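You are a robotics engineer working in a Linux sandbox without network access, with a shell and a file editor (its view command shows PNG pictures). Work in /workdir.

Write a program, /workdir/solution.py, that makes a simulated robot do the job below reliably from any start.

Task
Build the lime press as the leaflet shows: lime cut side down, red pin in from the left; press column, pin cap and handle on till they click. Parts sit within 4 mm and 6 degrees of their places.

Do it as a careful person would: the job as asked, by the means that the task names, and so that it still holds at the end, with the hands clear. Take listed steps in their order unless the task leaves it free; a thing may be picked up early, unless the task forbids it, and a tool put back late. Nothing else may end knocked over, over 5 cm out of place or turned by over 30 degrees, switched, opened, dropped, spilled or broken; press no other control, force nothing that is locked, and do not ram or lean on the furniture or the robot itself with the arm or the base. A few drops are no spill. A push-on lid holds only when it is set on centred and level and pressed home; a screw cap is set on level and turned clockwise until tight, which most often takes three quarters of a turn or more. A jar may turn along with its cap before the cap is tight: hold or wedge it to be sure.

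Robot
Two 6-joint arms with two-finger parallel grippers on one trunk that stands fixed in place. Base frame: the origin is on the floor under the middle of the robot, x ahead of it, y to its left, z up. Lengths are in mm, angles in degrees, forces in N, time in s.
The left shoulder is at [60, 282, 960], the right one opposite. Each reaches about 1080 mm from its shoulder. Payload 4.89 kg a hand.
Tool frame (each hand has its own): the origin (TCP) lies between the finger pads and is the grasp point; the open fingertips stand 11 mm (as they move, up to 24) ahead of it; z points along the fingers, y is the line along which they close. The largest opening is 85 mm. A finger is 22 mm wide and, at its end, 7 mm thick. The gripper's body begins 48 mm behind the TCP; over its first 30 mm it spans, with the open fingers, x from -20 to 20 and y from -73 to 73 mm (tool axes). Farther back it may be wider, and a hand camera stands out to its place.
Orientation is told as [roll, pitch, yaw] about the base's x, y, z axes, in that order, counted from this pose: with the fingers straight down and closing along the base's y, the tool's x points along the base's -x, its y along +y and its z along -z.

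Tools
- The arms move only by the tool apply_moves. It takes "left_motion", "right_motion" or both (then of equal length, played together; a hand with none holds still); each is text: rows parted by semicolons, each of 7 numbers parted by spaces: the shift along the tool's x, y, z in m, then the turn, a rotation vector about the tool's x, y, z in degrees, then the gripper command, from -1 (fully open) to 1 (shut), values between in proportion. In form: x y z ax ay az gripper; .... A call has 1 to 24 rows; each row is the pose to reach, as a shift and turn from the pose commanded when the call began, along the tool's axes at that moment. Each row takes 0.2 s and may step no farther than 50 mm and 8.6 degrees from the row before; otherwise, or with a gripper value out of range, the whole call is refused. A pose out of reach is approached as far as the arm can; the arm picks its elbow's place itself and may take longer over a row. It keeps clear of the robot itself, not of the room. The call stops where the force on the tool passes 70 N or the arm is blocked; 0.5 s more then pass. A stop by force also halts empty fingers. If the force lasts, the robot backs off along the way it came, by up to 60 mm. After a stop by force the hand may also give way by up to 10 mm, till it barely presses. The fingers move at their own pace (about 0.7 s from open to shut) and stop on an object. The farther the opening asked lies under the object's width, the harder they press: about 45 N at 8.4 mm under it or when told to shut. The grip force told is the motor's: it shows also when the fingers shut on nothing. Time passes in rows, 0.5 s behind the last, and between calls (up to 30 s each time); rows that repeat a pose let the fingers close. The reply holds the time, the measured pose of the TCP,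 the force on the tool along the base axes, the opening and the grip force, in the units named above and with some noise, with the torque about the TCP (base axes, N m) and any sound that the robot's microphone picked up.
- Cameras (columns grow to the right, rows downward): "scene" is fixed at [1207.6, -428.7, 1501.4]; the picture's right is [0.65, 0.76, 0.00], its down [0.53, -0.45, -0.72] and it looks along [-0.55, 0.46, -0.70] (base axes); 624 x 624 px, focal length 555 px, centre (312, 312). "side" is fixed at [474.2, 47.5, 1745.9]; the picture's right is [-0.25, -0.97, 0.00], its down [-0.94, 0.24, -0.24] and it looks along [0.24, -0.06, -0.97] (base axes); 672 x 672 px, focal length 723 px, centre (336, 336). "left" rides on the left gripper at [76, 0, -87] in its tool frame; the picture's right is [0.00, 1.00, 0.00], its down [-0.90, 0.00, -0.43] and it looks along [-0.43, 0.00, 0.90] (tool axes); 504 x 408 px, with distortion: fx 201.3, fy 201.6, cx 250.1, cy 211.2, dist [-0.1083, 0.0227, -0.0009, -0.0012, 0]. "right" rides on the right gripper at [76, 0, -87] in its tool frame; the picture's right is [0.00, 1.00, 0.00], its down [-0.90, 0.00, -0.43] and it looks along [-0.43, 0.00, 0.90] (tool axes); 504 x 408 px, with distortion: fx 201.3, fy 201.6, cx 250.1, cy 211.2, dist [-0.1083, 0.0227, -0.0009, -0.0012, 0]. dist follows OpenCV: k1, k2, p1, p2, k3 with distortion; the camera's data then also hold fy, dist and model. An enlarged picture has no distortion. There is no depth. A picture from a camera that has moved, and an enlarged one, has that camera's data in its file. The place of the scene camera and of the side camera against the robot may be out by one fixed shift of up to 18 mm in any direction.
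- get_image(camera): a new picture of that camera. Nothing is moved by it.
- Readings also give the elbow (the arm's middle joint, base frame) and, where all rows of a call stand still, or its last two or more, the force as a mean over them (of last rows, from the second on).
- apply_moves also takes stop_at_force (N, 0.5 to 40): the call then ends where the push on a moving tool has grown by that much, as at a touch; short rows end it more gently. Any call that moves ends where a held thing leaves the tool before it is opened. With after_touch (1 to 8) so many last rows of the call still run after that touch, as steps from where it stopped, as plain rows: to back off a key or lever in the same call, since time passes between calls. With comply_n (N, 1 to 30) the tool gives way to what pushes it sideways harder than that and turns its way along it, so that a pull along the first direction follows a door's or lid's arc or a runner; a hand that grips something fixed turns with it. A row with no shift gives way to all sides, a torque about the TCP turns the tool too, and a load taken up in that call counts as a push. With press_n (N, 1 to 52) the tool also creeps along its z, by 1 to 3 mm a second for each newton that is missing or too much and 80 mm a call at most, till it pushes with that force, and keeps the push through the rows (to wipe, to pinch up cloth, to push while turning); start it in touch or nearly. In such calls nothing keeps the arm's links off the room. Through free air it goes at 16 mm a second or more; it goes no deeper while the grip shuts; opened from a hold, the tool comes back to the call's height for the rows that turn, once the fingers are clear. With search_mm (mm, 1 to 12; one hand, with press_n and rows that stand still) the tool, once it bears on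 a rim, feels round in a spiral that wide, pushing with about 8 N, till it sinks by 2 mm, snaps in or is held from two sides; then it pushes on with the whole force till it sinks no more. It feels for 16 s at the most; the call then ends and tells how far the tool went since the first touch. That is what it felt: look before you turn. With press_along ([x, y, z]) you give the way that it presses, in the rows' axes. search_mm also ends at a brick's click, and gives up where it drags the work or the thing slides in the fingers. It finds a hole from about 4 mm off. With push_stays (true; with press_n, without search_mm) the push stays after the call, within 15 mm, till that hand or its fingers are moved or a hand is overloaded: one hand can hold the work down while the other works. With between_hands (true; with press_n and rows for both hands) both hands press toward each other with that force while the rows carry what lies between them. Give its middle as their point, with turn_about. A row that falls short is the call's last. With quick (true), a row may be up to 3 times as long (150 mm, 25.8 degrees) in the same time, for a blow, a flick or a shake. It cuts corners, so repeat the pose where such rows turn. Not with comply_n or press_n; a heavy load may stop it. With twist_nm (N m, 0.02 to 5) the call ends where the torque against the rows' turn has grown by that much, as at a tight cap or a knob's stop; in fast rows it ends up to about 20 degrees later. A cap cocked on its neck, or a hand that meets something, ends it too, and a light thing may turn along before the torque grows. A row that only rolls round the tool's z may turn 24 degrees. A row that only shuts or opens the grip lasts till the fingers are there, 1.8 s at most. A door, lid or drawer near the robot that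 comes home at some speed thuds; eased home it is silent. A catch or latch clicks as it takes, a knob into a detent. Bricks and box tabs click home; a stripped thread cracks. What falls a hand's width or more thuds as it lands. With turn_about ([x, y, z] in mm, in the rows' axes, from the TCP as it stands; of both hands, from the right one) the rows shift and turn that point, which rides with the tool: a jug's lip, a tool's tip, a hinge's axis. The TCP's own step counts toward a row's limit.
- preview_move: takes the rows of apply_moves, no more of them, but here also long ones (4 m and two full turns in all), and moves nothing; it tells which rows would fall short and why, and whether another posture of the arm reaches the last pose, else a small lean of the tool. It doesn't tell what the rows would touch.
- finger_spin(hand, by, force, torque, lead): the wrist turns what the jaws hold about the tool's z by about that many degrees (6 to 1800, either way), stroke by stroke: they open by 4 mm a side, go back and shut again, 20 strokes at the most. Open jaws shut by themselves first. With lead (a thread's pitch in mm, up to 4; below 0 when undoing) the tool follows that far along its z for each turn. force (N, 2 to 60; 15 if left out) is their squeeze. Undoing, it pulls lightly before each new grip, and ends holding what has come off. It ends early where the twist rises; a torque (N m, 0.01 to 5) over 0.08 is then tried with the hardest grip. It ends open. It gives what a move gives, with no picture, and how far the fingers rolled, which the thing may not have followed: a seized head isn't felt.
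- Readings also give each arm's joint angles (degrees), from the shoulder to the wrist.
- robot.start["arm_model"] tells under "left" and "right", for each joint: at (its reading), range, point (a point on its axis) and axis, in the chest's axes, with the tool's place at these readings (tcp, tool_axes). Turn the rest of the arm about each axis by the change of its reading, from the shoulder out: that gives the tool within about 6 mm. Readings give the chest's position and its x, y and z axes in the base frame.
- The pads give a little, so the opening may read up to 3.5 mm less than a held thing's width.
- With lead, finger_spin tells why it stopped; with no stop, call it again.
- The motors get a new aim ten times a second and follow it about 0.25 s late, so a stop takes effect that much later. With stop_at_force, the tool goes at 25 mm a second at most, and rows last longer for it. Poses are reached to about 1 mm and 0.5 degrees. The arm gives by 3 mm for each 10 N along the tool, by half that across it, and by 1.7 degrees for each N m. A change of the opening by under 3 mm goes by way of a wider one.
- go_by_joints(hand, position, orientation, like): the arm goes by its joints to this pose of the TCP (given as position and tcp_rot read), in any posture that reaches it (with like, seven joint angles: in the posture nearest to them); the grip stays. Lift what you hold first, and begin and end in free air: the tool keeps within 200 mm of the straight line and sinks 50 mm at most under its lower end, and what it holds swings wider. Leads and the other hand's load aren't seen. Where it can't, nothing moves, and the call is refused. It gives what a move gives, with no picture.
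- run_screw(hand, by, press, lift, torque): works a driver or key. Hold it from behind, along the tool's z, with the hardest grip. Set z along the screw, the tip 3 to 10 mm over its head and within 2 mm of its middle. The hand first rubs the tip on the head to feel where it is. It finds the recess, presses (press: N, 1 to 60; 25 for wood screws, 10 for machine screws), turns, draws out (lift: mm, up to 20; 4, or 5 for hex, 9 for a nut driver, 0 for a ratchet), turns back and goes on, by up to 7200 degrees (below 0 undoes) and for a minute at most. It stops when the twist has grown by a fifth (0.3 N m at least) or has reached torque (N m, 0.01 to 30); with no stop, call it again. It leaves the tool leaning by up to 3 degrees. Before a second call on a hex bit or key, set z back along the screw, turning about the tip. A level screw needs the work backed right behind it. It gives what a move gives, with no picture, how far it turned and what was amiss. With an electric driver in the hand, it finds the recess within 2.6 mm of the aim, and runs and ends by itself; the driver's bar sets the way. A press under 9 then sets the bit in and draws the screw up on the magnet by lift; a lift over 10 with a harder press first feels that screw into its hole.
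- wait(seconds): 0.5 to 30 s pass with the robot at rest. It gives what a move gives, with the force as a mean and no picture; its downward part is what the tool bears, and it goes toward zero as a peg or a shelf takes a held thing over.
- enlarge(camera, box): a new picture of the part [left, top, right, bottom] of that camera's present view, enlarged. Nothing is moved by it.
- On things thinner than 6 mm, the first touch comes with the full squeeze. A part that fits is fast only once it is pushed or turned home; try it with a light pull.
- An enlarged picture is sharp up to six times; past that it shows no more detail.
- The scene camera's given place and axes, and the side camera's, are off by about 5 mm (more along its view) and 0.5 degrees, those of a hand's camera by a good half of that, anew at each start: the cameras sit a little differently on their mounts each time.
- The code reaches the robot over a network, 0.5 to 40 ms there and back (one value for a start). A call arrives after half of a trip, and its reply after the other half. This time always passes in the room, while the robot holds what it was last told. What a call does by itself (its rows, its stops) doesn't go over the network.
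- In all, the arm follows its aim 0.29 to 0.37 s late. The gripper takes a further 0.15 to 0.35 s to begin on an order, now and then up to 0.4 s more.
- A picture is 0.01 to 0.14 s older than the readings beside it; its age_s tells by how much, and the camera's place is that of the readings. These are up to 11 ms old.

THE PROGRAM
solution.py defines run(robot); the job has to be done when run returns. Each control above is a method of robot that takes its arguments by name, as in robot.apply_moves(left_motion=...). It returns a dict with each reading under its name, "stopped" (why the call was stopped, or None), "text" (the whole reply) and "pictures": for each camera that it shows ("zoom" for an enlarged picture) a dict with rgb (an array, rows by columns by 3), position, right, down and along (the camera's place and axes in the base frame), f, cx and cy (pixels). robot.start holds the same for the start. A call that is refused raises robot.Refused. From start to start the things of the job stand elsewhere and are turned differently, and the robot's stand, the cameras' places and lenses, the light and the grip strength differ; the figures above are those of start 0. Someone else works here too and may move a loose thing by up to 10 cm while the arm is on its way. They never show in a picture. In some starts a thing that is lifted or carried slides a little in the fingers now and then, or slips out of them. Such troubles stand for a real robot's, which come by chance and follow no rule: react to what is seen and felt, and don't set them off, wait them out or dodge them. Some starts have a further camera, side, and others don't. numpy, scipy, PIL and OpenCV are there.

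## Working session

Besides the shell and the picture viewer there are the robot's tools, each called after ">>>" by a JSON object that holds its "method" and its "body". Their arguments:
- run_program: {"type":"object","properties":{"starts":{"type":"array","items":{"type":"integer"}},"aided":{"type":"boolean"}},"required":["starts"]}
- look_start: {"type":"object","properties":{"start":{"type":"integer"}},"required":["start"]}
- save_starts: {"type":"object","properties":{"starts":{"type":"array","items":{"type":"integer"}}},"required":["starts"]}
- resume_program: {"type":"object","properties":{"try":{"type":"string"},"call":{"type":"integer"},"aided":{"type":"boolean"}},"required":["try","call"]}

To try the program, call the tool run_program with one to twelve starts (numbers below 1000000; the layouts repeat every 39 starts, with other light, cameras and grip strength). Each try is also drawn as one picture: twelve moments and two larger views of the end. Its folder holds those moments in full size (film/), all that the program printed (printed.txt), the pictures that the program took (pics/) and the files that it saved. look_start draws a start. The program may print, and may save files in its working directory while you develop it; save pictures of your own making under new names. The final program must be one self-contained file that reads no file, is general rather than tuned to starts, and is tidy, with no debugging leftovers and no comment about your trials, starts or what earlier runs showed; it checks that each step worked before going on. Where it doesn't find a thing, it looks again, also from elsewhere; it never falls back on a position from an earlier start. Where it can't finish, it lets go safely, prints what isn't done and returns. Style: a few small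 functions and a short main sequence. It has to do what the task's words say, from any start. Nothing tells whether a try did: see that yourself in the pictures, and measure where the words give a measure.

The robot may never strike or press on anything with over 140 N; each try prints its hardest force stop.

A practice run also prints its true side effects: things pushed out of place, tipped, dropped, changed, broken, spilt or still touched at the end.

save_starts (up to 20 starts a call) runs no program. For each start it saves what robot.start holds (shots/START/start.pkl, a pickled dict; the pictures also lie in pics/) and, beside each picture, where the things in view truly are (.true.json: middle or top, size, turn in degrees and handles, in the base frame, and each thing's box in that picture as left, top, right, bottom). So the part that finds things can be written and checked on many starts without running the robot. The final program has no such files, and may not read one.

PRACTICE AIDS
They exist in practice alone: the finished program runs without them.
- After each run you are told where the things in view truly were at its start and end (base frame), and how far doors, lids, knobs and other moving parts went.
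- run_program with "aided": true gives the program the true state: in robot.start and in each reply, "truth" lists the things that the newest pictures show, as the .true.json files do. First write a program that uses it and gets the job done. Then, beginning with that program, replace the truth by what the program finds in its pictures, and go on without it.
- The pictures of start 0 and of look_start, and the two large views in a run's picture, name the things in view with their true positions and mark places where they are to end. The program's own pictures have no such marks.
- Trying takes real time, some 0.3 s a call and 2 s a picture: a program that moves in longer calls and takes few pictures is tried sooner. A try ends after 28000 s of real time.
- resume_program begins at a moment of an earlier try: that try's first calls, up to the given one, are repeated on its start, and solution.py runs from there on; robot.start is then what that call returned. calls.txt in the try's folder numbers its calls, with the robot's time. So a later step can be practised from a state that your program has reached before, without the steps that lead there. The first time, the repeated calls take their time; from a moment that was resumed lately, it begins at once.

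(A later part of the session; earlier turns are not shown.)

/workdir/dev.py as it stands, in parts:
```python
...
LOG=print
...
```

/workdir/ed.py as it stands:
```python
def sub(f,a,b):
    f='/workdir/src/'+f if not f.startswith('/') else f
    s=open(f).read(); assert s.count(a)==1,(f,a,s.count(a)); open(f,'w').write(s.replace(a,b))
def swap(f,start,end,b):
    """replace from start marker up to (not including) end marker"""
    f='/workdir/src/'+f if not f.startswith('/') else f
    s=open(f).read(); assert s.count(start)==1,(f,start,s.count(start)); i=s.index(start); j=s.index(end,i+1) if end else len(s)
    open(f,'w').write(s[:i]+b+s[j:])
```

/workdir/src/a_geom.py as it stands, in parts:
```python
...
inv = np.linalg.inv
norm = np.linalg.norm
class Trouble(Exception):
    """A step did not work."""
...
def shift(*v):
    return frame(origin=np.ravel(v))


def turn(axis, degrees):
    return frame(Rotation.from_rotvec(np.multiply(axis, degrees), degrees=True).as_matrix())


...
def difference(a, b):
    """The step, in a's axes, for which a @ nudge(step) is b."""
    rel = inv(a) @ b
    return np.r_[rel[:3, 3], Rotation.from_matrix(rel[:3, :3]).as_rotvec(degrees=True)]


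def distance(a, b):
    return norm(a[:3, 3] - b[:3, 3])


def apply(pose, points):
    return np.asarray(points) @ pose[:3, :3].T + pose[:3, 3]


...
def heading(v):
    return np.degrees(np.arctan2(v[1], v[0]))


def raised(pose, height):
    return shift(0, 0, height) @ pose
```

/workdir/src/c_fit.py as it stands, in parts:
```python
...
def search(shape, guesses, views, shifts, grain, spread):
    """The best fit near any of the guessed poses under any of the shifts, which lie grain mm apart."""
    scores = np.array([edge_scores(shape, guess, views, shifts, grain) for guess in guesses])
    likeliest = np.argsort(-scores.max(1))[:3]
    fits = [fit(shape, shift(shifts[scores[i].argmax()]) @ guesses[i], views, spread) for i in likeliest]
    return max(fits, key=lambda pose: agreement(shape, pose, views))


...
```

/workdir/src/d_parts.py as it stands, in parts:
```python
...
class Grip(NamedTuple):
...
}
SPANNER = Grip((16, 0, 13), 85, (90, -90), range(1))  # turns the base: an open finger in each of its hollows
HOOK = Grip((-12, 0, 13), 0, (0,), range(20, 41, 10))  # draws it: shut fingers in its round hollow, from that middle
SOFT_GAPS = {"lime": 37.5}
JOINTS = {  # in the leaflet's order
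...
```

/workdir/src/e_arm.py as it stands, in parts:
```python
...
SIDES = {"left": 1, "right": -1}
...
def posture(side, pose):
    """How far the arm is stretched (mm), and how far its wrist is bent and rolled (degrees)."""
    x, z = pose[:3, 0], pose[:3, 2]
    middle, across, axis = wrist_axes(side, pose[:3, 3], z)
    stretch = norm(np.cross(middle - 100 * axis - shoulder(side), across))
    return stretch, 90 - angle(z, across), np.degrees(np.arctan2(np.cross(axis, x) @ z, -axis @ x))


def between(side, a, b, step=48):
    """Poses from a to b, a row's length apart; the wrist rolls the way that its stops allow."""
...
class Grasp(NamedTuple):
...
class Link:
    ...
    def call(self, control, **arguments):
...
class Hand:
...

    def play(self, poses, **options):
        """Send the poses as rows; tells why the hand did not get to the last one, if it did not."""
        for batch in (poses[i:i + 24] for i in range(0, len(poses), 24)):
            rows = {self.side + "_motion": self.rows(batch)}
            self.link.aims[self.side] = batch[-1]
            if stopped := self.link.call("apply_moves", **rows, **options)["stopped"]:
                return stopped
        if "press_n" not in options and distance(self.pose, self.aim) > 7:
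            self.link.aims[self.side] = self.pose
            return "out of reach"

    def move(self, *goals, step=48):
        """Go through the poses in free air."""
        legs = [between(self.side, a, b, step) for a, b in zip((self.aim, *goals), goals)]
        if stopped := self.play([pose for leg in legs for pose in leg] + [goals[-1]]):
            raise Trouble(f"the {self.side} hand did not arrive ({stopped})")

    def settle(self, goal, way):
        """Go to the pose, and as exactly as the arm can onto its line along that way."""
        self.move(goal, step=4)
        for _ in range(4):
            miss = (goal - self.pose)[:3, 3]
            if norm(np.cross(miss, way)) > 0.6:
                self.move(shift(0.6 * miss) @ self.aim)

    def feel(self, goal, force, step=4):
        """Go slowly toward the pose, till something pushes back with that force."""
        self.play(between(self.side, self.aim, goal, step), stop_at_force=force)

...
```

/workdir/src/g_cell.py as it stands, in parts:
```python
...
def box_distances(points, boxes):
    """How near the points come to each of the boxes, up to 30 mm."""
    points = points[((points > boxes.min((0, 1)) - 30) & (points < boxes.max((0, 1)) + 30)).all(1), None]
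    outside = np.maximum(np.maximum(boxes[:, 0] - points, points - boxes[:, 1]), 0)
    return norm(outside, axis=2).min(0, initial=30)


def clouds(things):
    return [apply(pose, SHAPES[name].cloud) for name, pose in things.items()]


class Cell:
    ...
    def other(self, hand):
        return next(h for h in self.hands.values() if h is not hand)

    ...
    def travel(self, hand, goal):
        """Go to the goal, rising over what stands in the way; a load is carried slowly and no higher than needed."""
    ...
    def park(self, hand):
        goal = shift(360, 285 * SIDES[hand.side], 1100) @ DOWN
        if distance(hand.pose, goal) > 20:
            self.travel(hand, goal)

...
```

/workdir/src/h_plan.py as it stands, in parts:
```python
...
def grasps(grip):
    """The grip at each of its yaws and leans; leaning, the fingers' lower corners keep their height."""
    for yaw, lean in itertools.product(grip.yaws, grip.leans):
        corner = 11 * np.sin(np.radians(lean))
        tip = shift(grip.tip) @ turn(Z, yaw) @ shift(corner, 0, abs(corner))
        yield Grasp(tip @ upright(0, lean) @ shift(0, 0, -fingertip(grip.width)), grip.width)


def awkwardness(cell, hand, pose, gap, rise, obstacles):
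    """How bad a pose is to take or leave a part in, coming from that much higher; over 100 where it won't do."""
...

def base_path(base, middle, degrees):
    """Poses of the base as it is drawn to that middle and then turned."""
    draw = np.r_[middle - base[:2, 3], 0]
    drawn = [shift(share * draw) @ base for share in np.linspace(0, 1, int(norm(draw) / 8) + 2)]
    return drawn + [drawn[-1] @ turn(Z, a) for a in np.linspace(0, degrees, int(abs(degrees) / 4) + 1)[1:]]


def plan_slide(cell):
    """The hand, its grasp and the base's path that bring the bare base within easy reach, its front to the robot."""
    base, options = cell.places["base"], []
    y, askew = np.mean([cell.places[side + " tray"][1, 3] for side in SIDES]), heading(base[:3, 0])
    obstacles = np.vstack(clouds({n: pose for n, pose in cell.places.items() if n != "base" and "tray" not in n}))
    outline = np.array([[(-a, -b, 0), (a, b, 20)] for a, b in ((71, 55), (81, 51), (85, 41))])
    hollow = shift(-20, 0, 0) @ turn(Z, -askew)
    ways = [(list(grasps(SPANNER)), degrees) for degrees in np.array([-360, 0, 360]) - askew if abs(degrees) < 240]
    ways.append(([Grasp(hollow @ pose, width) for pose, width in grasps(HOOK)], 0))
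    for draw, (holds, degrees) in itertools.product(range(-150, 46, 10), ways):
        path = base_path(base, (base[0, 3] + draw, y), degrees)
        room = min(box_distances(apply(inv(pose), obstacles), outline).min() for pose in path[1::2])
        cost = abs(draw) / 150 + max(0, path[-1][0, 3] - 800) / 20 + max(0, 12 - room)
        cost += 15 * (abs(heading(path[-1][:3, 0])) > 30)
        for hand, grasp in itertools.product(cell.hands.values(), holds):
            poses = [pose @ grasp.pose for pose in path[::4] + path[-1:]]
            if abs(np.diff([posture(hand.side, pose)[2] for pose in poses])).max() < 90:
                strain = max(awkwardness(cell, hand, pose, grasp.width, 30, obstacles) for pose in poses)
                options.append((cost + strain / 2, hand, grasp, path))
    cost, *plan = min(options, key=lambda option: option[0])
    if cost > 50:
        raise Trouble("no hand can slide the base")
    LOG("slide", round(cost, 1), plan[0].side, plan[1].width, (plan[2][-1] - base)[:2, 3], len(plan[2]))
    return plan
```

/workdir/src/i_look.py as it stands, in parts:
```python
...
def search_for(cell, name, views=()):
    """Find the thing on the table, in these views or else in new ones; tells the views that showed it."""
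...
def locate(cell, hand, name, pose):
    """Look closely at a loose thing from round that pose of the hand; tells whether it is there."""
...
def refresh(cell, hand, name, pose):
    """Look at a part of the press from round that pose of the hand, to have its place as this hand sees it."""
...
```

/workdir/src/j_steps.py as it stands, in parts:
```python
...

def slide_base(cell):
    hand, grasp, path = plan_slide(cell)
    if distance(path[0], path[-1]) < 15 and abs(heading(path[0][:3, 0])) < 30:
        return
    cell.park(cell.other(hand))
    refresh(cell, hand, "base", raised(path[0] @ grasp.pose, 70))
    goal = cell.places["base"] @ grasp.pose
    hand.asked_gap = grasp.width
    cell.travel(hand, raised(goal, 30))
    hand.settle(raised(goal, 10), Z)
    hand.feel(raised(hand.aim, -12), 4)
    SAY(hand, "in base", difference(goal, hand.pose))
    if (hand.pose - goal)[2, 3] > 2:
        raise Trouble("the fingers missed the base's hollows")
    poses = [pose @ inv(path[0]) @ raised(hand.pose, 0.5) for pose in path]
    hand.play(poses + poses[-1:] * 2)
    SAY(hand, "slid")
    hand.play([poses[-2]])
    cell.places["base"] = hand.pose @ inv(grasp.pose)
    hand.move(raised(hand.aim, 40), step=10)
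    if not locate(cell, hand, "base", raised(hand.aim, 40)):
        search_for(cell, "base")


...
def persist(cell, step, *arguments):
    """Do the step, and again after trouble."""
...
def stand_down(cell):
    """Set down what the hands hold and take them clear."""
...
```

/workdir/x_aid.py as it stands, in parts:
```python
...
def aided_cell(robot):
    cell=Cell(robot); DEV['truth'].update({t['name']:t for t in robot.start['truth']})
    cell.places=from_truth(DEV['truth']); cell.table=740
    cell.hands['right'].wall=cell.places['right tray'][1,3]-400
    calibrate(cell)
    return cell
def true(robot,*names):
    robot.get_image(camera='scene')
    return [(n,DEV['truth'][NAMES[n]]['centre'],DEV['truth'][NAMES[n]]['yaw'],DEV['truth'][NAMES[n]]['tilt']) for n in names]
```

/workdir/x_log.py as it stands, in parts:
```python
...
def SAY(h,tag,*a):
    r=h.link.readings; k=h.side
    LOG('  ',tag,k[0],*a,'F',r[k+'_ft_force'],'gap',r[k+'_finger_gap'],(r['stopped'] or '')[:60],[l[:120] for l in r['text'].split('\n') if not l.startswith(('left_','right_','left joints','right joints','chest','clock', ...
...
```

```bash
cd /workdir && cat x_log.py x_aid.py mk.py ed.py sv.py tv.py hv.py t9.py; ls; ls runs 2>/dev/null | tail; grep -n "plan_turn" -A28 old/src4/h_plan.py | head -60; grep -n "def face_front" -A32 old/src4/j_steps.py
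```

```text
# ---- development hooks
import pickle, time, traceback
np.set_printoptions(precision=1,suppress=True,linewidth=200)
NAMES={'base':'press base','column':'press column','beaker':'juice beaker','bracket':'ring bracket','funnel':'press funnel','strainer':'press strainer','lime':'key lime half','lever':'press lever','pin':'pivot pin','cap':'pin cap','handle':'lever handle','left tray':'left press parts tray','right tray':'right press parts tray','leaflet':'lime press leaflet'}
DEV={'truth':{},'clock':0,'views':[],'calls':0}
def LOG(*a): print('%4.0f'%DEV['clock'],*[('['+' '.join('%.2f'%v for v in x)+']') if isinstance(x,np.ndarray) and len(x)==2 else x for x in a])
def SAY(h,tag,*a):
    r=h.link.readings; k=h.side
    LOG('  ',tag,k[0],*a,'F',r[k+'_ft_force'],'gap',r[k+'_finger_gap'],(r['stopped'] or '')[:60],[l[:120] for l in r['text'].split('\n') if not l.startswith(('left_','right_','left joints','right joints','chest','clock','stopped in'))] or '','#%d'%DEV['calls'])
def TRUTH(cell,name):
    t=DEV['truth'].get(NAMES[name])
    if t:
        p=cell.places[name]; pts=SHAPES[name].points; c=apply(p,(pts.min(0)+pts.max(0))/2); per=180 if name in('column','right tray','cap','handle') else 360
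        a=(heading(p[:3,0] if name not in('pin','cap') else -np.cross(Z,p[:3,1]))-t['yaw']-(-90 if name in('pin','cap') else 90)+per/2)%per-per/2
        LOG('     vs truth',name,c-t['centre'],'' if LOOKS[name].headings==ROUND else round(a),'tilt',t['tilt'])
class Spy:
    def __init__(s,r): s.r=r; s.start=r.start; s.Refused=r.Refused
    def __getattr__(s,n):
        def call(**k):
            out=getattr(s.r,n)(**k); DEV['calls']+=1; DEV['clock']=out.get('clock',DEV['clock']); DEV['truth'].update({t['name']:t for t in out.get('truth',[])})
            if n=='apply_moves':
                for l in out['text'].split('\n'):
                    if l.startswith('heard') and l!='heard: snap': LOG('   !',l,'#%d'%DEV['calls'])
                if out['stopped'] and 'left the tool' in out['stopped']:
                    side='left' if '(left' in out['stopped'] else 'right'
                    LOG('   ! DROP at',out[side+'_position'],out[side+'_finger_gap'])
                    if DEV['truth']:
                        old=dict(DEV['truth']); s.r.wait(seconds=2); DEV['calls']+=2
                        for t in s.r.get_image(camera='scene').get('truth',[]):
                            DEV['truth'][t['name']]=t; o=old.get(t['name'])
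                            if not o or norm(np.subtract(o['centre'],t['centre']))>1.5 or abs(o['tilt']-t['tilt'])>2: LOG('   ! now',t['name'],t['centre'],'yaw',t['yaw'],'tilt',t['tilt'],'was',o and o['centre'])
                if out['stopped'] and 'as much as was asked' not in out['stopped']: LOG('   !',out['stopped'][:200],'#%d'%DEV['calls'])
            return out
        return call
_view=Cell.view
def _logged_view(self,hand,picture,name=None):
    DEV['views'].append(dict(side=hand.side,name=name,pic={**picture,'rgb':cv2.imencode('.jpg',picture['rgb'][...,::-1],[1,97])[1]},things=self.things(),load=hand.load,mounts={k:v.copy() for k,v in self.mounts.items()},hands={k:(h.pose,h.gap) for k,h in self.hands.items()},clock=DEV['clock'],call=DEV['calls'],truth=dict(DEV['truth'])))
    return _view(self,hand,picture,name)
Cell.view=_logged_view
_run=run
def run(robot):
    import sys,io
    out=sys.stdout; f=open('log.txt','w')
    class Tee:
        def write(s,t):
            f.write(t); f.flush()
            if sys._getframe(1).f_code.co_name!='LOG': out.write(t)
        def flush(s): pass
    sys.stdout=Tee()
    try: _run(Spy(robot))
    except Exception: print(traceback.format_exc()[-1200:])
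    finally:
        print('clock %.0f cpu %.0f'%(DEV['clock'],time.process_time())); sys.stdout=out; pickle.dump(DEV['views'],open('views.pkl','wb'))

def from_truth(T):
    P={}
    for n,k in NAMES.items():
        if k not in T: continue
        t=T[k]; c=np.array(t['centre'],float); foot=t['foot_top_z'][0]; R=turn(Z,t['yaw']+90)
        if n in('pin','cap','handle','lever'):
            if n in('pin','cap'): R=turn(Z,t['yaw']-90)
            P[n]=shift(c)@R@shift({'pin':(0,14,0),'cap':(0,8,0),'handle':(35,0,0),'lever':(57,0,4.5)}[n])
            if n=='cap' and P[n][1,1]<0: P[n]=shift(c)@R@turn(Z,180)@shift(0,8,0)
        elif n=='funnel': P[n]=shift(c[0],c[1],c[2]-16)
        else: P[n]=shift(c[0],c[1],745 if foot>743 else 740)@R@shift(43.5*(n=='bracket'),0,0)
    return P
def aided_cell(robot):
    cell=Cell(robot); DEV['truth'].update({t['name']:t for t in robot.start['truth']})
    cell.places=from_truth(DEV['truth']); cell.table=740
    cell.hands['right'].wall=cell.places['right tray'][1,3]-400
    calibrate(cell)
    return cell
def true(robot,*names):
    robot.get_image(camera='scene')
    return [(n,DEV['truth'][NAMES[n]]['centre'],DEV['truth'][NAMES[n]]['yaw'],DEV['truth'][NAMES[n]]['tilt']) for n in names]
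import sys,glob,re
src=''.join(open(f).read() for f in sorted(glob.glob('src/*.py')))
if 'final' in sys.argv: src=''.join(l for l in src.splitlines(True) if not re.match(r'\s*(LOG|SAY|TRUTH)\(',l))
else: src+=open('x_log.py').read()+''.join(open(a).read() for a in sys.argv[1:])
open('solution.py','w').write(src)
def sub(f,a,b):
    f='/workdir/src/'+f if not f.startswith('/') else f
    s=open(f).read(); assert s.count(a)==1,(f,a,s.count(a)); open(f,'w').write(s.replace(a,b))
def swap(f,start,end,b):
    """replace from start marker up to (not including) end marker"""
    f='/workdir/src/'+f if not f.startswith('/') else f
    s=open(f).read(); assert s.count(start)==1,(f,start,s.count(start)); i=s.index(start); j=s.index(end,i+1) if end else len(s)
    open(f,'w').write(s[:i]+b+s[j:])
"""show logged views: sv.py run t0 t1 [scale]"""
import sys
from dev import *
def load_views(run):
    return pickle.load(open(f'/workdir/runs/{run}/views.pkl','rb'))
def rebuild(v,name='same'):
    name=v['name'] if name=='same' else name
    p={**v['pic'],'rgb':cv2.imdecode(v['pic']['rgb'],1)[...,::-1].copy()}
    view=View(v['side'],p,v['mounts'])
    other='left' if v['side']=='right' else 'right'
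    bodies=[(hand_shape(round(v['hands'][other][1])),v['hands'][other][0])]+[(SHAPES[n],q) for n,q in v['things'].items() if name and n!=name]
    screens=[apply(q,s.triangles) for s,q in bodies if view.covers(view.project(apply(q,s.cloud))).any()]
    hp,g=v['hands'][v['side']]
    view.screens=np.concatenate([apply(hp,hand_shape(round(g)).triangles[:FINGER_TRIANGLES]),*screens])
    return view
if __name__=='__main__':
    V=load_views(sys.argv[1]); t0,t1=map(float,sys.argv[2:4]); ims=[]
    for i,v in enumerate(V):
        if t0<=v['clock']<=t1:
            view=rebuild(v)
            im=draw(view,[(SHAPES[v['name']],v['things'][v['name']])] if v['name'] else [],k=1)
            a=np.array(im); cv2.putText(a,'%d t=%.0f %s %s'%(i,v['clock'],v['side'],v['name']),(4,14),0,.5,(0,0,255),1)
            ims.append(a)
    cols=int(sys.argv[4]) if len(sys.argv)>4 else 3
    h=max(a.shape[0] for a in ims); w=max(a.shape[1] for a in ims)
    rows=(len(ims)+cols-1)//cols
    M=np.zeros((rows*h,cols*w,3),np.uint8)
    for i,a in enumerate(ims): M[i//cols*h:i//cols*h+a.shape[0],i%cols*w:i%cols*w+a.shape[1]]=a
    s=min(1,1600/M.shape[1]); M=cv2.resize(M,None,fx=s,fy=s,interpolation=cv2.INTER_AREA)
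    Image.fromarray(M).save('v/sv.png'); print(len(ims),M.shape)
import sys,pickle,numpy as np
V=pickle.load(open(f'runs/{sys.argv[1]}/views.pkl','rb'))
names=sys.argv[4:]
for v in V:
    if float(sys.argv[2])<=v['clock']<=float(sys.argv[3]):
        print('%.0f'%v['clock'],v['name'],' | '.join('%s %s y%s t%s'%(k[-6:],t['centre'],t['yaw'],t['tilt']) for k,t in v['truth'].items() if any(n in k for n in names)))
import sys
from sv import *
for run in sys.argv[1:]:
    print(run)
    V=load_views(run)
    for v in V:
        if v['load'] and v['name']==v['load']:
            n=v['name']; t=v['truth'][NAMES[n]]; p=v['things'][n]; pts=SHAPES[n].points; c=apply(p,(pts.min(0)+pts.max(0))/2)
            hp=v['hands'][v['side']][0]
            ax={'pin':1,'cap':1,'handle':0,'lever':0}.get(n,2)
            print('  %.0f %-9s %s truth-model base'%(v['clock'],n,v['side'][0]),(t['centre']-c).round(1),'tilt true',t['tilt'],'model %.0f'%angle(p[:3,ax],Z),'gap',v['hands'][v['side']][1])
from dev import *
import dev,tr,time,sys
dev.LOG=lambda *a:None
class R: start={k:v for s in SIDES for k,v in {s+'_position':[360,285*SIDES[s],1100],s+'_tcp_rot':[0,0,0],s+'_finger_gap':85}.items()}
def cell_for(s):
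    T=tr.truth(s); P=from_truth(T)
    if 'left tray' not in P:
        P['left tray']=shift(P['bracket'][:3,3]*(1,1,0)+(862-857.5,-40,740))
    L=P['left tray']; 
    P['right tray']=shift(0,-390,0)@L
    P.setdefault('pin',L@shift(-60,-35,16)); P.setdefault('cap',L@shift(-88,-337,16)); P.setdefault('handle',L@shift(-25,-395,17)); P.setdefault('lever',L@shift(96,-335,23.5))
    if 'funnel' in P:
        t=T[NAMES['funnel']]; P['funnel']=P['funnel']@shift(0,0,16)@turn(Z,{8: 330, 10: 90, 12: 0, 14: 180, 17: 330, 19: 0, 23: 90, 24: 15, 30: 0, 31: 0, 32: 15, 33: 0, 36: 15, 37: 0}.get(s,0))@turn(Y,t['tilt'])@shift(0,0,-16)
    c=Cell(R); c.places=P; c.table=740
    for h in c.hands.values():
        h.wall=L[1,3]-195-600
    return c
def test(s):
    c=cell_for(s); out='%2d '%s; t0=time.time()
    b=c.places['base']
    if abs(heading(b[:3,0]))>30 or b[0,3]>845:
        try: h,g,path=plan_slide(c); out+=f' SLIDE {h.side[0]} {(path[-1]-b)[:2,3].round()} {len(path)}'; c.places['base']=path[-1]
        except Trouble: out+=' NO SLIDE'
    for n in JOINTS:
        if n not in c.places: out+=f' {n}:?'
        else:
            try:
                h,g=plan_pick(c,n); a=best_twin(c,h,n,c.places[n],g,45); b=best_seat(c,h,n,g)
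                out+=f' {n[:3]} {h.side[0]}{angle((a[1]@g.pose)[:3,2],-Z):2.0f}/{angle((b[1]@g.pose)[:3,2],-Z):2.0f} {a[0]:3.0f}+{b[0]:<2.0f}'
            except Trouble as e: out+=f' {n.upper():>9s} FAILS  '
        c.places[n]=seat(c,n)
    return out+f' {time.time()-t0:.0f}s'
if __name__=='__main__':
    from multiprocessing import Pool
    for o in Pool(2).imap(test,[int(a) for a in sys.argv[1:]] or range(39)): print(o)
ba38.pkl
dev.py
e1.py
e10.py
e11.py
e2.py
e3.py
e4.py
e5.py
e6.py
e6a.py
e7.py
e8.py
e9.py
ed.py
hv.py
m1.py
m2.py
m3.py
m4.py
m5.py
m6.py
mk.py
mk.sh
mont.py
mounts0.pkl
old
pics
runs
s38.pkl
shots
solution.py
src
start0
sv.py
t1.py
t10.py
t11.py
t12.py
t2.py
t3.py
t4.py
t5.py
t6.py
t7.py
t8.py
t9.py
ta.py
tr.py
tv.py
v
x_aid.py
x_exp.py
x_lib.py
x_log.py
033_start7
033_start8
034_start10
034_start12
034_start19
034_start22
034_start27
034_start3
034_start30
034_start8
94:def plan_turn(cell):
95-    """The hand, its grasp on the column and the base's path that turn the base's front toward the robot."""
96-    base = cell.places["base"]
97-    loose = {name: pose for name, pose in cell.places.items() if name not in cell.built and "tray" not in name}
98-    obstacles, outline = np.vstack(clouds(loose)), np.array([[(-71, -55, 0), (71, 55, 150)], [(-85, -41, 0), (85, 41, 150)],
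99-                                                             [(-81, -51, 0), (81, 51, 150)]])
100-    column, options = inv(base) @ cell.places["column"], []
101-    for x, degrees in itertools.product(base[0, 3] + np.arange(-120, 41, 20), -heading(base[:3, 0]) + np.array([-360, 0, 360])):
102-        path = base_path(cell, x, degrees)
103-        room = min(box_distances(apply(inv(pose), obstacles), outline).min() for pose in path[::2])
104-        for hand, grasp in itertools.product(cell.hands.values(), grasps(GRIPS["column"][0]._replace(leans=[0]))):
105-            poses = [pose @ column @ grasp.pose for pose in [base, *path[::4], path[-1]]]
106-            if abs(degrees) < 240 and all(hand.reaches(raised(pose, 60), 8) for pose in poses):
107-                rolls = [posture(hand.side, pose)[2] for pose in poses]
108-                if abs(np.diff(rolls)).max() < 90:
109-                    cost = abs(x - base[0, 3]) / 60 + max(0, x - 780) / 30 + max(0, 12 - room) + max(map(abs, rolls)) / 100
110-                    options.append((cost, hand, grasp, path))
111-    if not options:
112-        raise Trouble("no hand can turn the base")
113-    return min(options, key=lambda option: option[0])[1:]
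187:def face_front(cell):
188-    """Where the base stands back to front, turn it round by its column."""
189-    if abs(heading(cell.places["base"][:3, 0])) < 30:
190-        return
191-    hand, grasp, path = plan_turn(cell)
192-    cell.park(cell.other(hand))
193-    refresh(cell, hand, "column", hover(cell, "column", cell.places["column"] @ grasp.pose))
194-    grab(cell, hand, "column", grasp)
195-    held = {name: inv(hand.pose) @ cell.places[name] for name in cell.built}
196-    hand.play([pose @ inv(held["base"]) for pose in path])
197-    SAY(hand, "turned")
198-    cell.places.update({name: hand.pose @ pose for name, pose in held.items()})
199-    let_go(cell, hand)
200-    before = dict(cell.places)
201-    if not locate(cell, hand, "base", raised(hand.aim, 30)):
202-        relocate_press(cell, before)
203-    cell.places["column"] = seat(cell, "column")
204-    if abs(heading(cell.places["base"][:3, 0])) > 30:
205-        raise Trouble("the base did not turn all the way")
206-
207-
208-def persist(cell, step, *arguments):
209-    """Do the step, and again after trouble."""
210-    for attempt in range(ATTEMPTS):
211-        try:
212-            if attempt:
213-                recover(cell, keep=attempt % 2)
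214-            return step(cell, *arguments)
215-        except Trouble as trouble:
216-            print(f"{step.__name__.replace('_', ' ')}: {trouble}")
217-    raise Trouble("too many attempts")
218-
219-
```

View /workdir/start0/pics/000_scene.png

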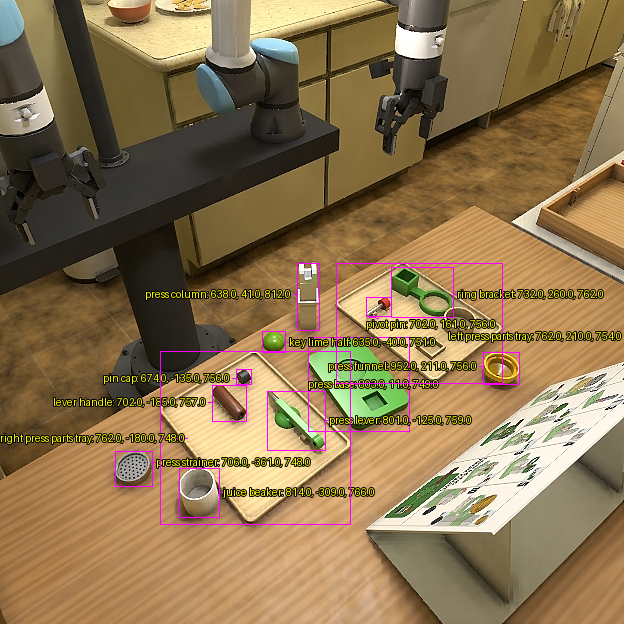

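```bash
cd /workdir && for s in 3 19 22 30; do echo "== $s"; grep -n -E "slide|in base|slid|seen base|truth base|face front|! " runs/034_start$s/log.txt | cut -c1-260 | head -22; done; ls runs/034_start3
```

```text
== 3
2:  24      vs truth base [ 2.6  2.8 -5.1] 2 tilt 0
5:  77      vs truth base [ 0.7  0.4 -0.1] 0 tilt 0
32:  77 slide 8.3 right 85 [-20.00 -2.26] 52
33: 112   seen base [-0.7  0.5  0.1 -0.   0.   0.3] [0.57 0.58]
34: 112      vs truth base [ 1.3 -0.3 -0. ] 0 tilt 0
35: 121    in base r [-0.6 -0.   0.6 -0.1 -0.   0.3] F [-0.1, -0.7, 0.7] gap 85.2 stopped in row 3 (right hand): the force on the tool changed  #51
36: 133    slid r F [-0.8, 12.1, 3.4] gap 85.8   #54
37: 140   seen base [  9.8   2.9  -0.1  -2.2   1.4 179.9] [0.22 0.33]
39: 168      vs truth base [-0.4  0.3 -1.4] 0 tilt 0
40:face front: the base did not turn all the way
41: 172 slide 9.5 right 85 [-20.00 -6.19] 49
42: 189   seen base [-0.9  0.2  1.2  0.   0.   0.4] [0.54 0.53]
43: 189      vs truth base [ 0.5  0.1 -0.2] 1 tilt 0
44: 196    in base r [-0.9 -0.1  0.3  0.  -0.1 -0.4] F [0.4, -0.3, -0.2] gap 85.1 stopped in row 4 (right hand): the force on the tool changed  #90
45: 208    slid r F [-2.0, 4.5, 2.0] gap 85.9   #93
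46: 214   seen base [   6.4    4.4    0.1    1.5   -2.  -179. ] [0.27 0.19]
48: 240      vs truth base [ 0.7  0.4 -1.4] 0 tilt 0
49:face front: the base did not turn all the way
50: 244 slide 10.2 right 85 [-20.00 -7.31] 48
51: 263   seen base [-0.3 -0.6  1.   0.   0.  -0. ] [0.60 0.02]
53: 289      vs truth base [ 0.3 -0.2 -1. ] 0 tilt 0
54:face front: the base was not where it had been
== 19
2:  24      vs truth base [-1.   2.6 -3.4] 0 tilt 0
5:  78      vs truth base [-0.7  1.3 -0.1] 1 tilt 0
32:  78 slide 1.0 left 85 [-50.00 1.02] 57
33: 119   seen base [ 0.3  0.6  0.9  0.  -0.   0.5] [0.06 0.03]
35: 147      vs truth base [-1.1  1.8 -0.4] 0 tilt 0
36:face front: the base was not where it had been
37: 151 slide 0.3 left 85 [0.00 -11.45] 43
38: 165   seen base [-0.4  1.   0.6 -0.  -0.   0. ] [0.59 0.42]
39: 165      vs truth base [-1.   0.7  0.2] 0 tilt 0
40: 171    in base l [ 0.9  0.2  0.8  0.1 -0.2  0.1] F [-0.1, 0.0, 2.2] gap 85.3   #76
41: 182    slid l F [-2.2, -0.1, 7.8] gap 85.5   #78
42: 189   seen base [  4.5   8.1  -3.9  -0.2  -0.2 147.4] [0.67 0.64]
43: 189      vs truth base [-1.   0.8  0.4] 1 tilt 0
44:face front: the base did not turn all the way
45: 192 slide 0.2 left 85 [0.00 -9.45] 40
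46: 207   seen base [-0.2 -0.4  0.1  0.  -0.1 -0.3] [0.57 0.55]
47: 207      vs truth base [-0.6  1.1  0.4] 0 tilt 0
48: 214    in base l [-0.4  0.1  1.1  0.1  0.  -0.2] F [-0.1, 1.2, 1.8] gap 85.1   #94
49: 224    slid l F [-0.1, -1.6, 7.1] gap 85.8   #96
50: 231   seen base [  7.6  -0.   -4.    0.8  -0.5 179.6] [0.16 0.15]
52: 258      vs truth base [-0.9  1.4 -0.4] 0 tilt 0
53:face front: the base did not turn all the way
== 22
2:  23      vs truth base [ 3.4 -0.3 -2.2] -1 tilt 0
5:  75      vs truth base [-0.2  1.4 -0.2] 0 tilt 0
32:  75 slide 0.5 left 85 [10.00 1.38] 45
33: 116   seen base [ 0.9 -0.3 -0.2 -0.   0.  -0.1] [0.54 0.27]
34: 116      vs truth base [-1.   1.8 -0.4] 0 tilt 0
35: 124    in base l [-0.8  1.4  0.2  0.1  0.   0. ] F [-0.3, 0.1, 1.5] gap 85.1 stopped in row 3 (left hand): the force on the tool changed   #51
36: 134    ! DROP at [711.7, -37.3, 768.2] 85.6
37: 134    ! stopped in row 23 (left hand): the held thing left the tool; the commanded pose is now the measured one #55
38: 134    slid l F [-0.4, 0.0, 2.0] gap 85.6 stopped in row 23 (left hand): the held thing left the tool;  #55
39: 143   seen base [   9.4   -3.1   -4.3   -0.7   -0.5 -140.9] [0.22 0.11]
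41: 170      vs truth base [-1.   0.8 -1. ] 1 tilt 0
42:face front: the base did not turn all the way
43: 174 slide 0.2 left 85 [0.00 -21.11] 40
44: 192   seen base [ 0.3  0.6  0.6 -0.   0.  -0.4] [0.50 0.56]
45: 192      vs truth base [-1.5  0.5 -0.3] 1 tilt 0
46: 197    in base l [-0.4  0.1  0.4  0.3  0.2  0.1] F [0.3, 0.5, 0.7] gap 85.1 stopped in row 3 (left hand): the force on the tool changed   #90
47: 204    ! DROP at [708.7, -16.9, 764.9] 85.2
48: 204    ! stopped in row 3 (left hand): the held thing left the tool; the commanded pose is now the measured one #94
49: 204    slid l F [-0.8, 0.2, -0.2] gap 85.2 stopped in row 3 (left hand): the held thing left the tool;   #94
== 30
2:  24      vs truth base [ -4.    0.3 -15.5] -1 tilt 0
5:  76      vs truth base [ 0.6 -0.5 -0.6] 0 tilt 0
32:  76 slide 0.3 right 85 [0.00 -2.08] 44
33: 108   seen base [ 0.5 -0.1  0.2  0.   0.  -0. ] [0.57 0.62]
34: 108      vs truth base [ 0.1 -0.5 -0.4] 0 tilt 0
35: 114    in base r [ 0.1 -0.4  0.1 -0.1  0.3 -0. ] F [-0.2, -0.3, 0.6] gap 85.0 stopped in row 4 (right hand): the force on the tool changed  #48
36: 125    slid r F [0.9, -0.6, 7.7] gap 87.8   #50
37: 127    ! DROP at [577.7, -86.2, 772.7] 85.0
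38: 127    ! stopped in row 3 (right hand): the held thing left the tool; the commanded pose is now the measured one #54
39:face front: the right hand did not arrive (stopped in row 3 (right hand): the held thing left the tool; the commanded pose is now the measured one)
41: 142   seen base [-0.3 -0.3 -0.2  0.   0.   0.1] [0.03 0.03]
43: 168      vs truth base [-0.8 -0.5 -1.5] 0 tilt 0
46: 178   seen base [ 0.2  1.   1.5  0.   0.  -0.3] [0.69 0.71]
47: 178      vs truth base [ 0.2 -0.1 -0. ] 0 tilt 0
58: 222   seen base [-0.1 -0.7 -0.6  0.  -0.  -0.1] [0.67 0.67]
59: 222      vs truth base [-0.4 -0.4 -0.6] 0 tilt 0
79: 300    ! DROP at [589.7, 49.8, 820.9] 0.1
80: 300    ! stopped in row 14 (left hand): the held thing left the tool; the commanded pose is now the measured one #147
121: 528    ! heard: pop #278
168: 705    ! stopped in row 5 (right hand): it sank and bears again, or is held from two sides; the commanded pose is now the measured one #367
209: 879    ! DROP at [542.4, -152.2, 936.4] 0.0
210: 879    ! stopped in row 11 (right hand): the held thing left the tool; the commanded pose is now the measured one #455
calls.txt
film
film.png
log.txt
pics
printed.txt
solution.py
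views.pkl
```

```bash
cd /workdir && cp -r src old/src5 && cat > /tmp/p.py <<'EOF'
from ed import *
sub('d_parts.py','''SPANNER = Grip((16, 0, 13), 85, (90, -90), range(1))  # turns the base: an open finger in each of its hollows
HOOK = Grip((-12, 0, 13), 0, (0,), range(20, 41, 10))  # draws it: shut fingers in its round hollow, from that middle
''','''WRENCHES = {  # turn the base this way or that: one open finger in its socket, the other beside its flank
    sense: Grip((24, 34.4 * sense, 7.5), 85, (42 * sense, 42 * sense + 180), range(1)) for sense in (1, -1)}
HOOK = Grip((-12, 0, 13), 0, (0,), range(20, 41, 10))  # draws it: shut fingers in its round hollow, from that middle
''')
swap('e_arm.py','    def play(self','    def move(self','''    def play(self, poses, **options):
        """Send the poses as rows; tells why the hand did not get to the last one, if it did not."""
        while poses:
            batch, poses = poses[:24], poses[24:]
            rows = {self.side + "_motion": self.rows(batch)}
            self.link.aims[self.side] = batch[-1]
            stopped = self.link.call("apply_moves", **rows, **options)["stopped"]
            if stopped and not self.load and (row := re.search(r"row (\\d+).*left the tool", stopped)):
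                rest = batch[min(int(row[1]), len(batch)) - 1:]
                poses = between(self.side, self.aim, rest[0]) + rest[1:] + poses
            elif stopped:
                return stopped
        if "press_n" not in options and distance(self.pose, self.aim) > 7:
            self.link.aims[self.side] = self.pose
            return "out of reach"

''')
swap('h_plan.py','def base_path',None,'''def base_path(base, middle, degrees):
    """Poses of the base as it is drawn to that middle and then turned."""
    draw = np.r_[middle - base[:2, 3], 0]
    drawn = [shift(share * draw) @ base for share in np.linspace(0, 1, int(norm(draw) / 8) + 2)]
    return drawn + [drawn[-1] @ turn(Z, a) for a in np.linspace(0, degrees, int(abs(degrees) / 4) + 1)[1:]]


def slide_poses(path, grasp, degrees):
    """The tool's poses that take the base along the path; a wrench has some play before it bites."""
    bite = shift(31, 0, 0) @ turn(Z, 11 * np.sign(degrees)) @ shift(-31, 0, 0)
    return [path[0] @ grasp.pose] + [pose @ bite @ grasp.pose for pose in path] + [path[-1] @ grasp.pose]


def plan_slide(cell):
    """The hand, and its gap and poses, that bring the bare base within easy reach, its front to the robot."""
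    base, options = cell.places["base"], []
    y, askew = np.mean([cell.places[side + " tray"][1, 3] for side in SIDES]), heading(base[:3, 0])
    things = {name: pose for name, pose in cell.places.items() if name != "base"}
    parts, everything = np.vstack(clouds({n: p for n, p in things.items() if "tray" not in n})), np.vstack(clouds(things))
    outline = np.array([[(-a, -b, 0), (a, b, 20)] for a, b in ((71, 55), (81, 51), (85, 41))])
    hollow = shift(-20, 0, 0) @ turn(Z, -askew)
    ways = [(list(grasps(grip)), sense * (-sense * askew % 360)) for sense, grip in WRENCHES.items()]
    ways.append(([Grasp(hollow @ pose, width) for pose, width in grasps(HOOK)], 0))
    for draw, (holds, degrees) in itertools.product(range(-150, 46, 10), ways):
        path = base_path(base, (base[0, 3] + draw, y), degrees)
        room = min(box_distances(apply(inv(pose), parts), outline).min() for pose in path[1::2])
        cost = abs(draw) / 150 + max(0, path[-1][0, 3] - 800) / 20 + max(0, 12 - room)
        cost += 15 * (abs(heading(path[-1][:3, 0])) > 30)
        for hand, grasp in itertools.product(cell.hands.values(), holds):
            poses = slide_poses(path, grasp, degrees)
            if abs(np.diff([posture(hand.side, pose)[2] for pose in poses[::4] + poses[-2:]])).max() < 90:
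                strain = max(awkwardness(cell, hand, p, grasp.width, 30, everything) for p in poses[::4] + poses[-2:])
                options.append((cost + strain / 2, hand, grasp, path, degrees))
    cost, *plan = min(options, key=lambda option: option[0])
    if cost > 50:
        raise Trouble("no hand can slide the base")
    LOG("slide", round(cost, 1), plan[0].side, plan[1].width, (plan[2][-1] - base)[:2, 3], plan[3])
    return plan
''')
swap('j_steps.py','def slide_base','def face_front','''def slide_base(cell):
    hand, grasp, path, degrees = plan_slide(cell)
    if distance(path[0], path[-1]) < 15 and not degrees:
        return
    cell.park(cell.other(hand))
    refresh(cell, hand, "base", raised(path[0] @ grasp.pose, 70))
    poses = slide_poses(base_path(cell.places["base"], path[-1][:2, 3], degrees), grasp, degrees)
    hand.asked_gap = grasp.width
    cell.travel(hand, raised(poses[0], 35))
    hand.settle(raised(poses[0], 14), Z)
    hand.feel(raised(hand.aim, -14), 4)
    SAY(hand, "in base", difference(poses[0], hand.pose))
    if (hand.pose - poses[0])[2, 3] < 2.5:
        hand.move(*poses[:-1], poses[-2], poses[-2], poses[-1])
        SAY(hand, "slid")
        cell.places["base"] = path[-1]
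    hand.move(raised(hand.aim, 40), step=10)
    if not locate(cell, hand, "base", raised(hand.aim, 40)):
        search_for(cell, "base")


''')
EOF
PYTHONPATH=. python3 /tmp/p.py
cat > e12.py <<'EOF'
def _run(robot):
    cell=aided_cell(robot)
    names=[n for n in cell.places]
    before=true(robot,*names)
    print(before[0])
    persist(cell,face_front)
    after=true(robot,*names)
    for a,b in zip(before,after):
        if norm(np.subtract(a[1],b[1]))>1: print(a,b)
    stand_down(cell)
EOF
sed -i 's/try: h,g,path=plan_slide(c); out+=f. SLIDE {h.side\[0\]} {(path\[-1\]-b)\[:2,3\].round()} {len(path)}./try: h,g,path,dg=plan_slide(c); out+=f" SLIDE {h.side[0]} {(path[-1]-b)[:2,3].round()} {dg:.0f}"/' t9.py
python3 mk.py x_aid.py e12.py; cat dev.py | head -20; timeout 550 python3 t9.py 1 3 11 19 22 30 31 32
```

```text
import glob, json, pickle, os
from PIL import Image
def load_src(names=None):
    G=globals()
    for f in sorted(glob.glob('/workdir/src/*.py')):
        if names is None or os.path.basename(f)[0] in names: exec(compile(open(f).read(),f,'exec'),G)
LOG=print
load_src()
np.set_printoptions(precision=2,suppress=True,linewidth=160)
def pic(path):
    p=json.load(open(path[:-4]+'.json')); p['rgb']=np.array(Image.open(path).convert('RGB')); return p
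def draw(view,items,k=2,crop=None):
    im=cv2.resize(view.rgb,None,fx=k,fy=k,interpolation=cv2.INTER_CUBIC)
    allp=[]
    for shape,pose in items:
        _,px,_=view.outline(shape,pose); allp.append(px)
        for u in (px+.5)*k-.5: cv2.circle(im,(int(round(u[0]*8)),int(round(u[1]*8))),8,(255,0,255),-1,cv2.LINE_AA,3)
    im=Image.fromarray(im)
    if crop is not None and len(np.vstack(allp)):
        a=np.vstack(allp)*k; im=im.crop((*(a.min(0)-crop).astype(int),*(a.max(0)+crop).astype(int)))
 1  SLIDE r [0. 3.] -166 col l20/20   2+1  bea r20/20   1+1  bra l20/20   1+3  fun l 0/ 0   0+0  str r 0/ 0   0+0  lim r 0/ 0   0+1  lev r 0/ 0   0+0  pin l28/28   3+2  cap r28/28   3+2  han r 0/ 0   0+0  35s
 3  SLIDE r [-20.  -3.] 0 col r 0/ 0   1+1  bea r30/30   4+5  bra l10/10   1+2     FUNNEL FAILS   str r10/10   0+1  lim r30/30   4+3  lev r 0/ 0   4+3  pin l28/31   3+4  cap r28/40   3+8  han r20/25   1+3  24s
11  SLIDE l [ 0. -1.] 159 col l20/20   3+2  bea r20/20   1+1  bra l10/10   0+1  fun l 0/ 0   0+0  str r 0/ 0   0+0  lim r10/10   0+1  lev r10/10   0+0  pin l28/28   3+2  cap r28/28   3+2  han r 0/ 0   0+0  22s
19  SLIDE l [-50.   1.] -163 col l10/10   1+1  bea r20/20   1+1  bra l10/10   0+1  fun l27/60   3+9  str r10/10   0+0  lim r20/20   2+2  lev r10/10   1+0  pin l28/28   3+2  cap r28/28   3+2  han r 0/ 0   0+0  17s
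22  SLIDE r [0. 2.] -171 col r 0/ 0   1+1  bea r20/20   1+1  bra l 0/ 0   0+1  fun l 0/ 0   0+0  str r 0/ 0   0+0  lim r 0/ 0   0+1  lev r 0/ 0   0+0  pin l28/28   3+2  cap r28/28   3+2  han r 0/ 0   0+0  34s
30  SLIDE r [ 0. -3.] -192 col r 0/ 0   1+1  bea r20/20   1+1  bra l 0/ 0   1+1  fun r 3/30   0+2  str r 0/ 0   0+0  lim r 0/ 0   0+1  lev r 0/ 0   0+0  pin l28/28   3+2  cap r28/28   3+2  han r 0/ 0   0+0  29s
31  SLIDE r [-10.  -5.] -179 col l20/20   1+2  bea r20/20   1+1  bra l20/20   1+2  fun l20/50   3+6  str r 0/ 0   0+0  lim r 0/ 0   0+1  lev r 0/ 0   0+0  pin l28/31   3+3  cap r28/28   3+2  han r 0/ 0   0+0  19s
32  SLIDE r [-10.   5.] -183 col l 0/ 0   1+1  bea r10/10   0+2  bra l 0/ 0   0+1  fun l 6/10   0+0  str r 0/ 0   0+0  lim r 0/ 0   0+1  lev r 0/ 0   0+0  pin l28/28   3+2  cap r28/28   3+2  han r 0/ 0   0+0  25s
```

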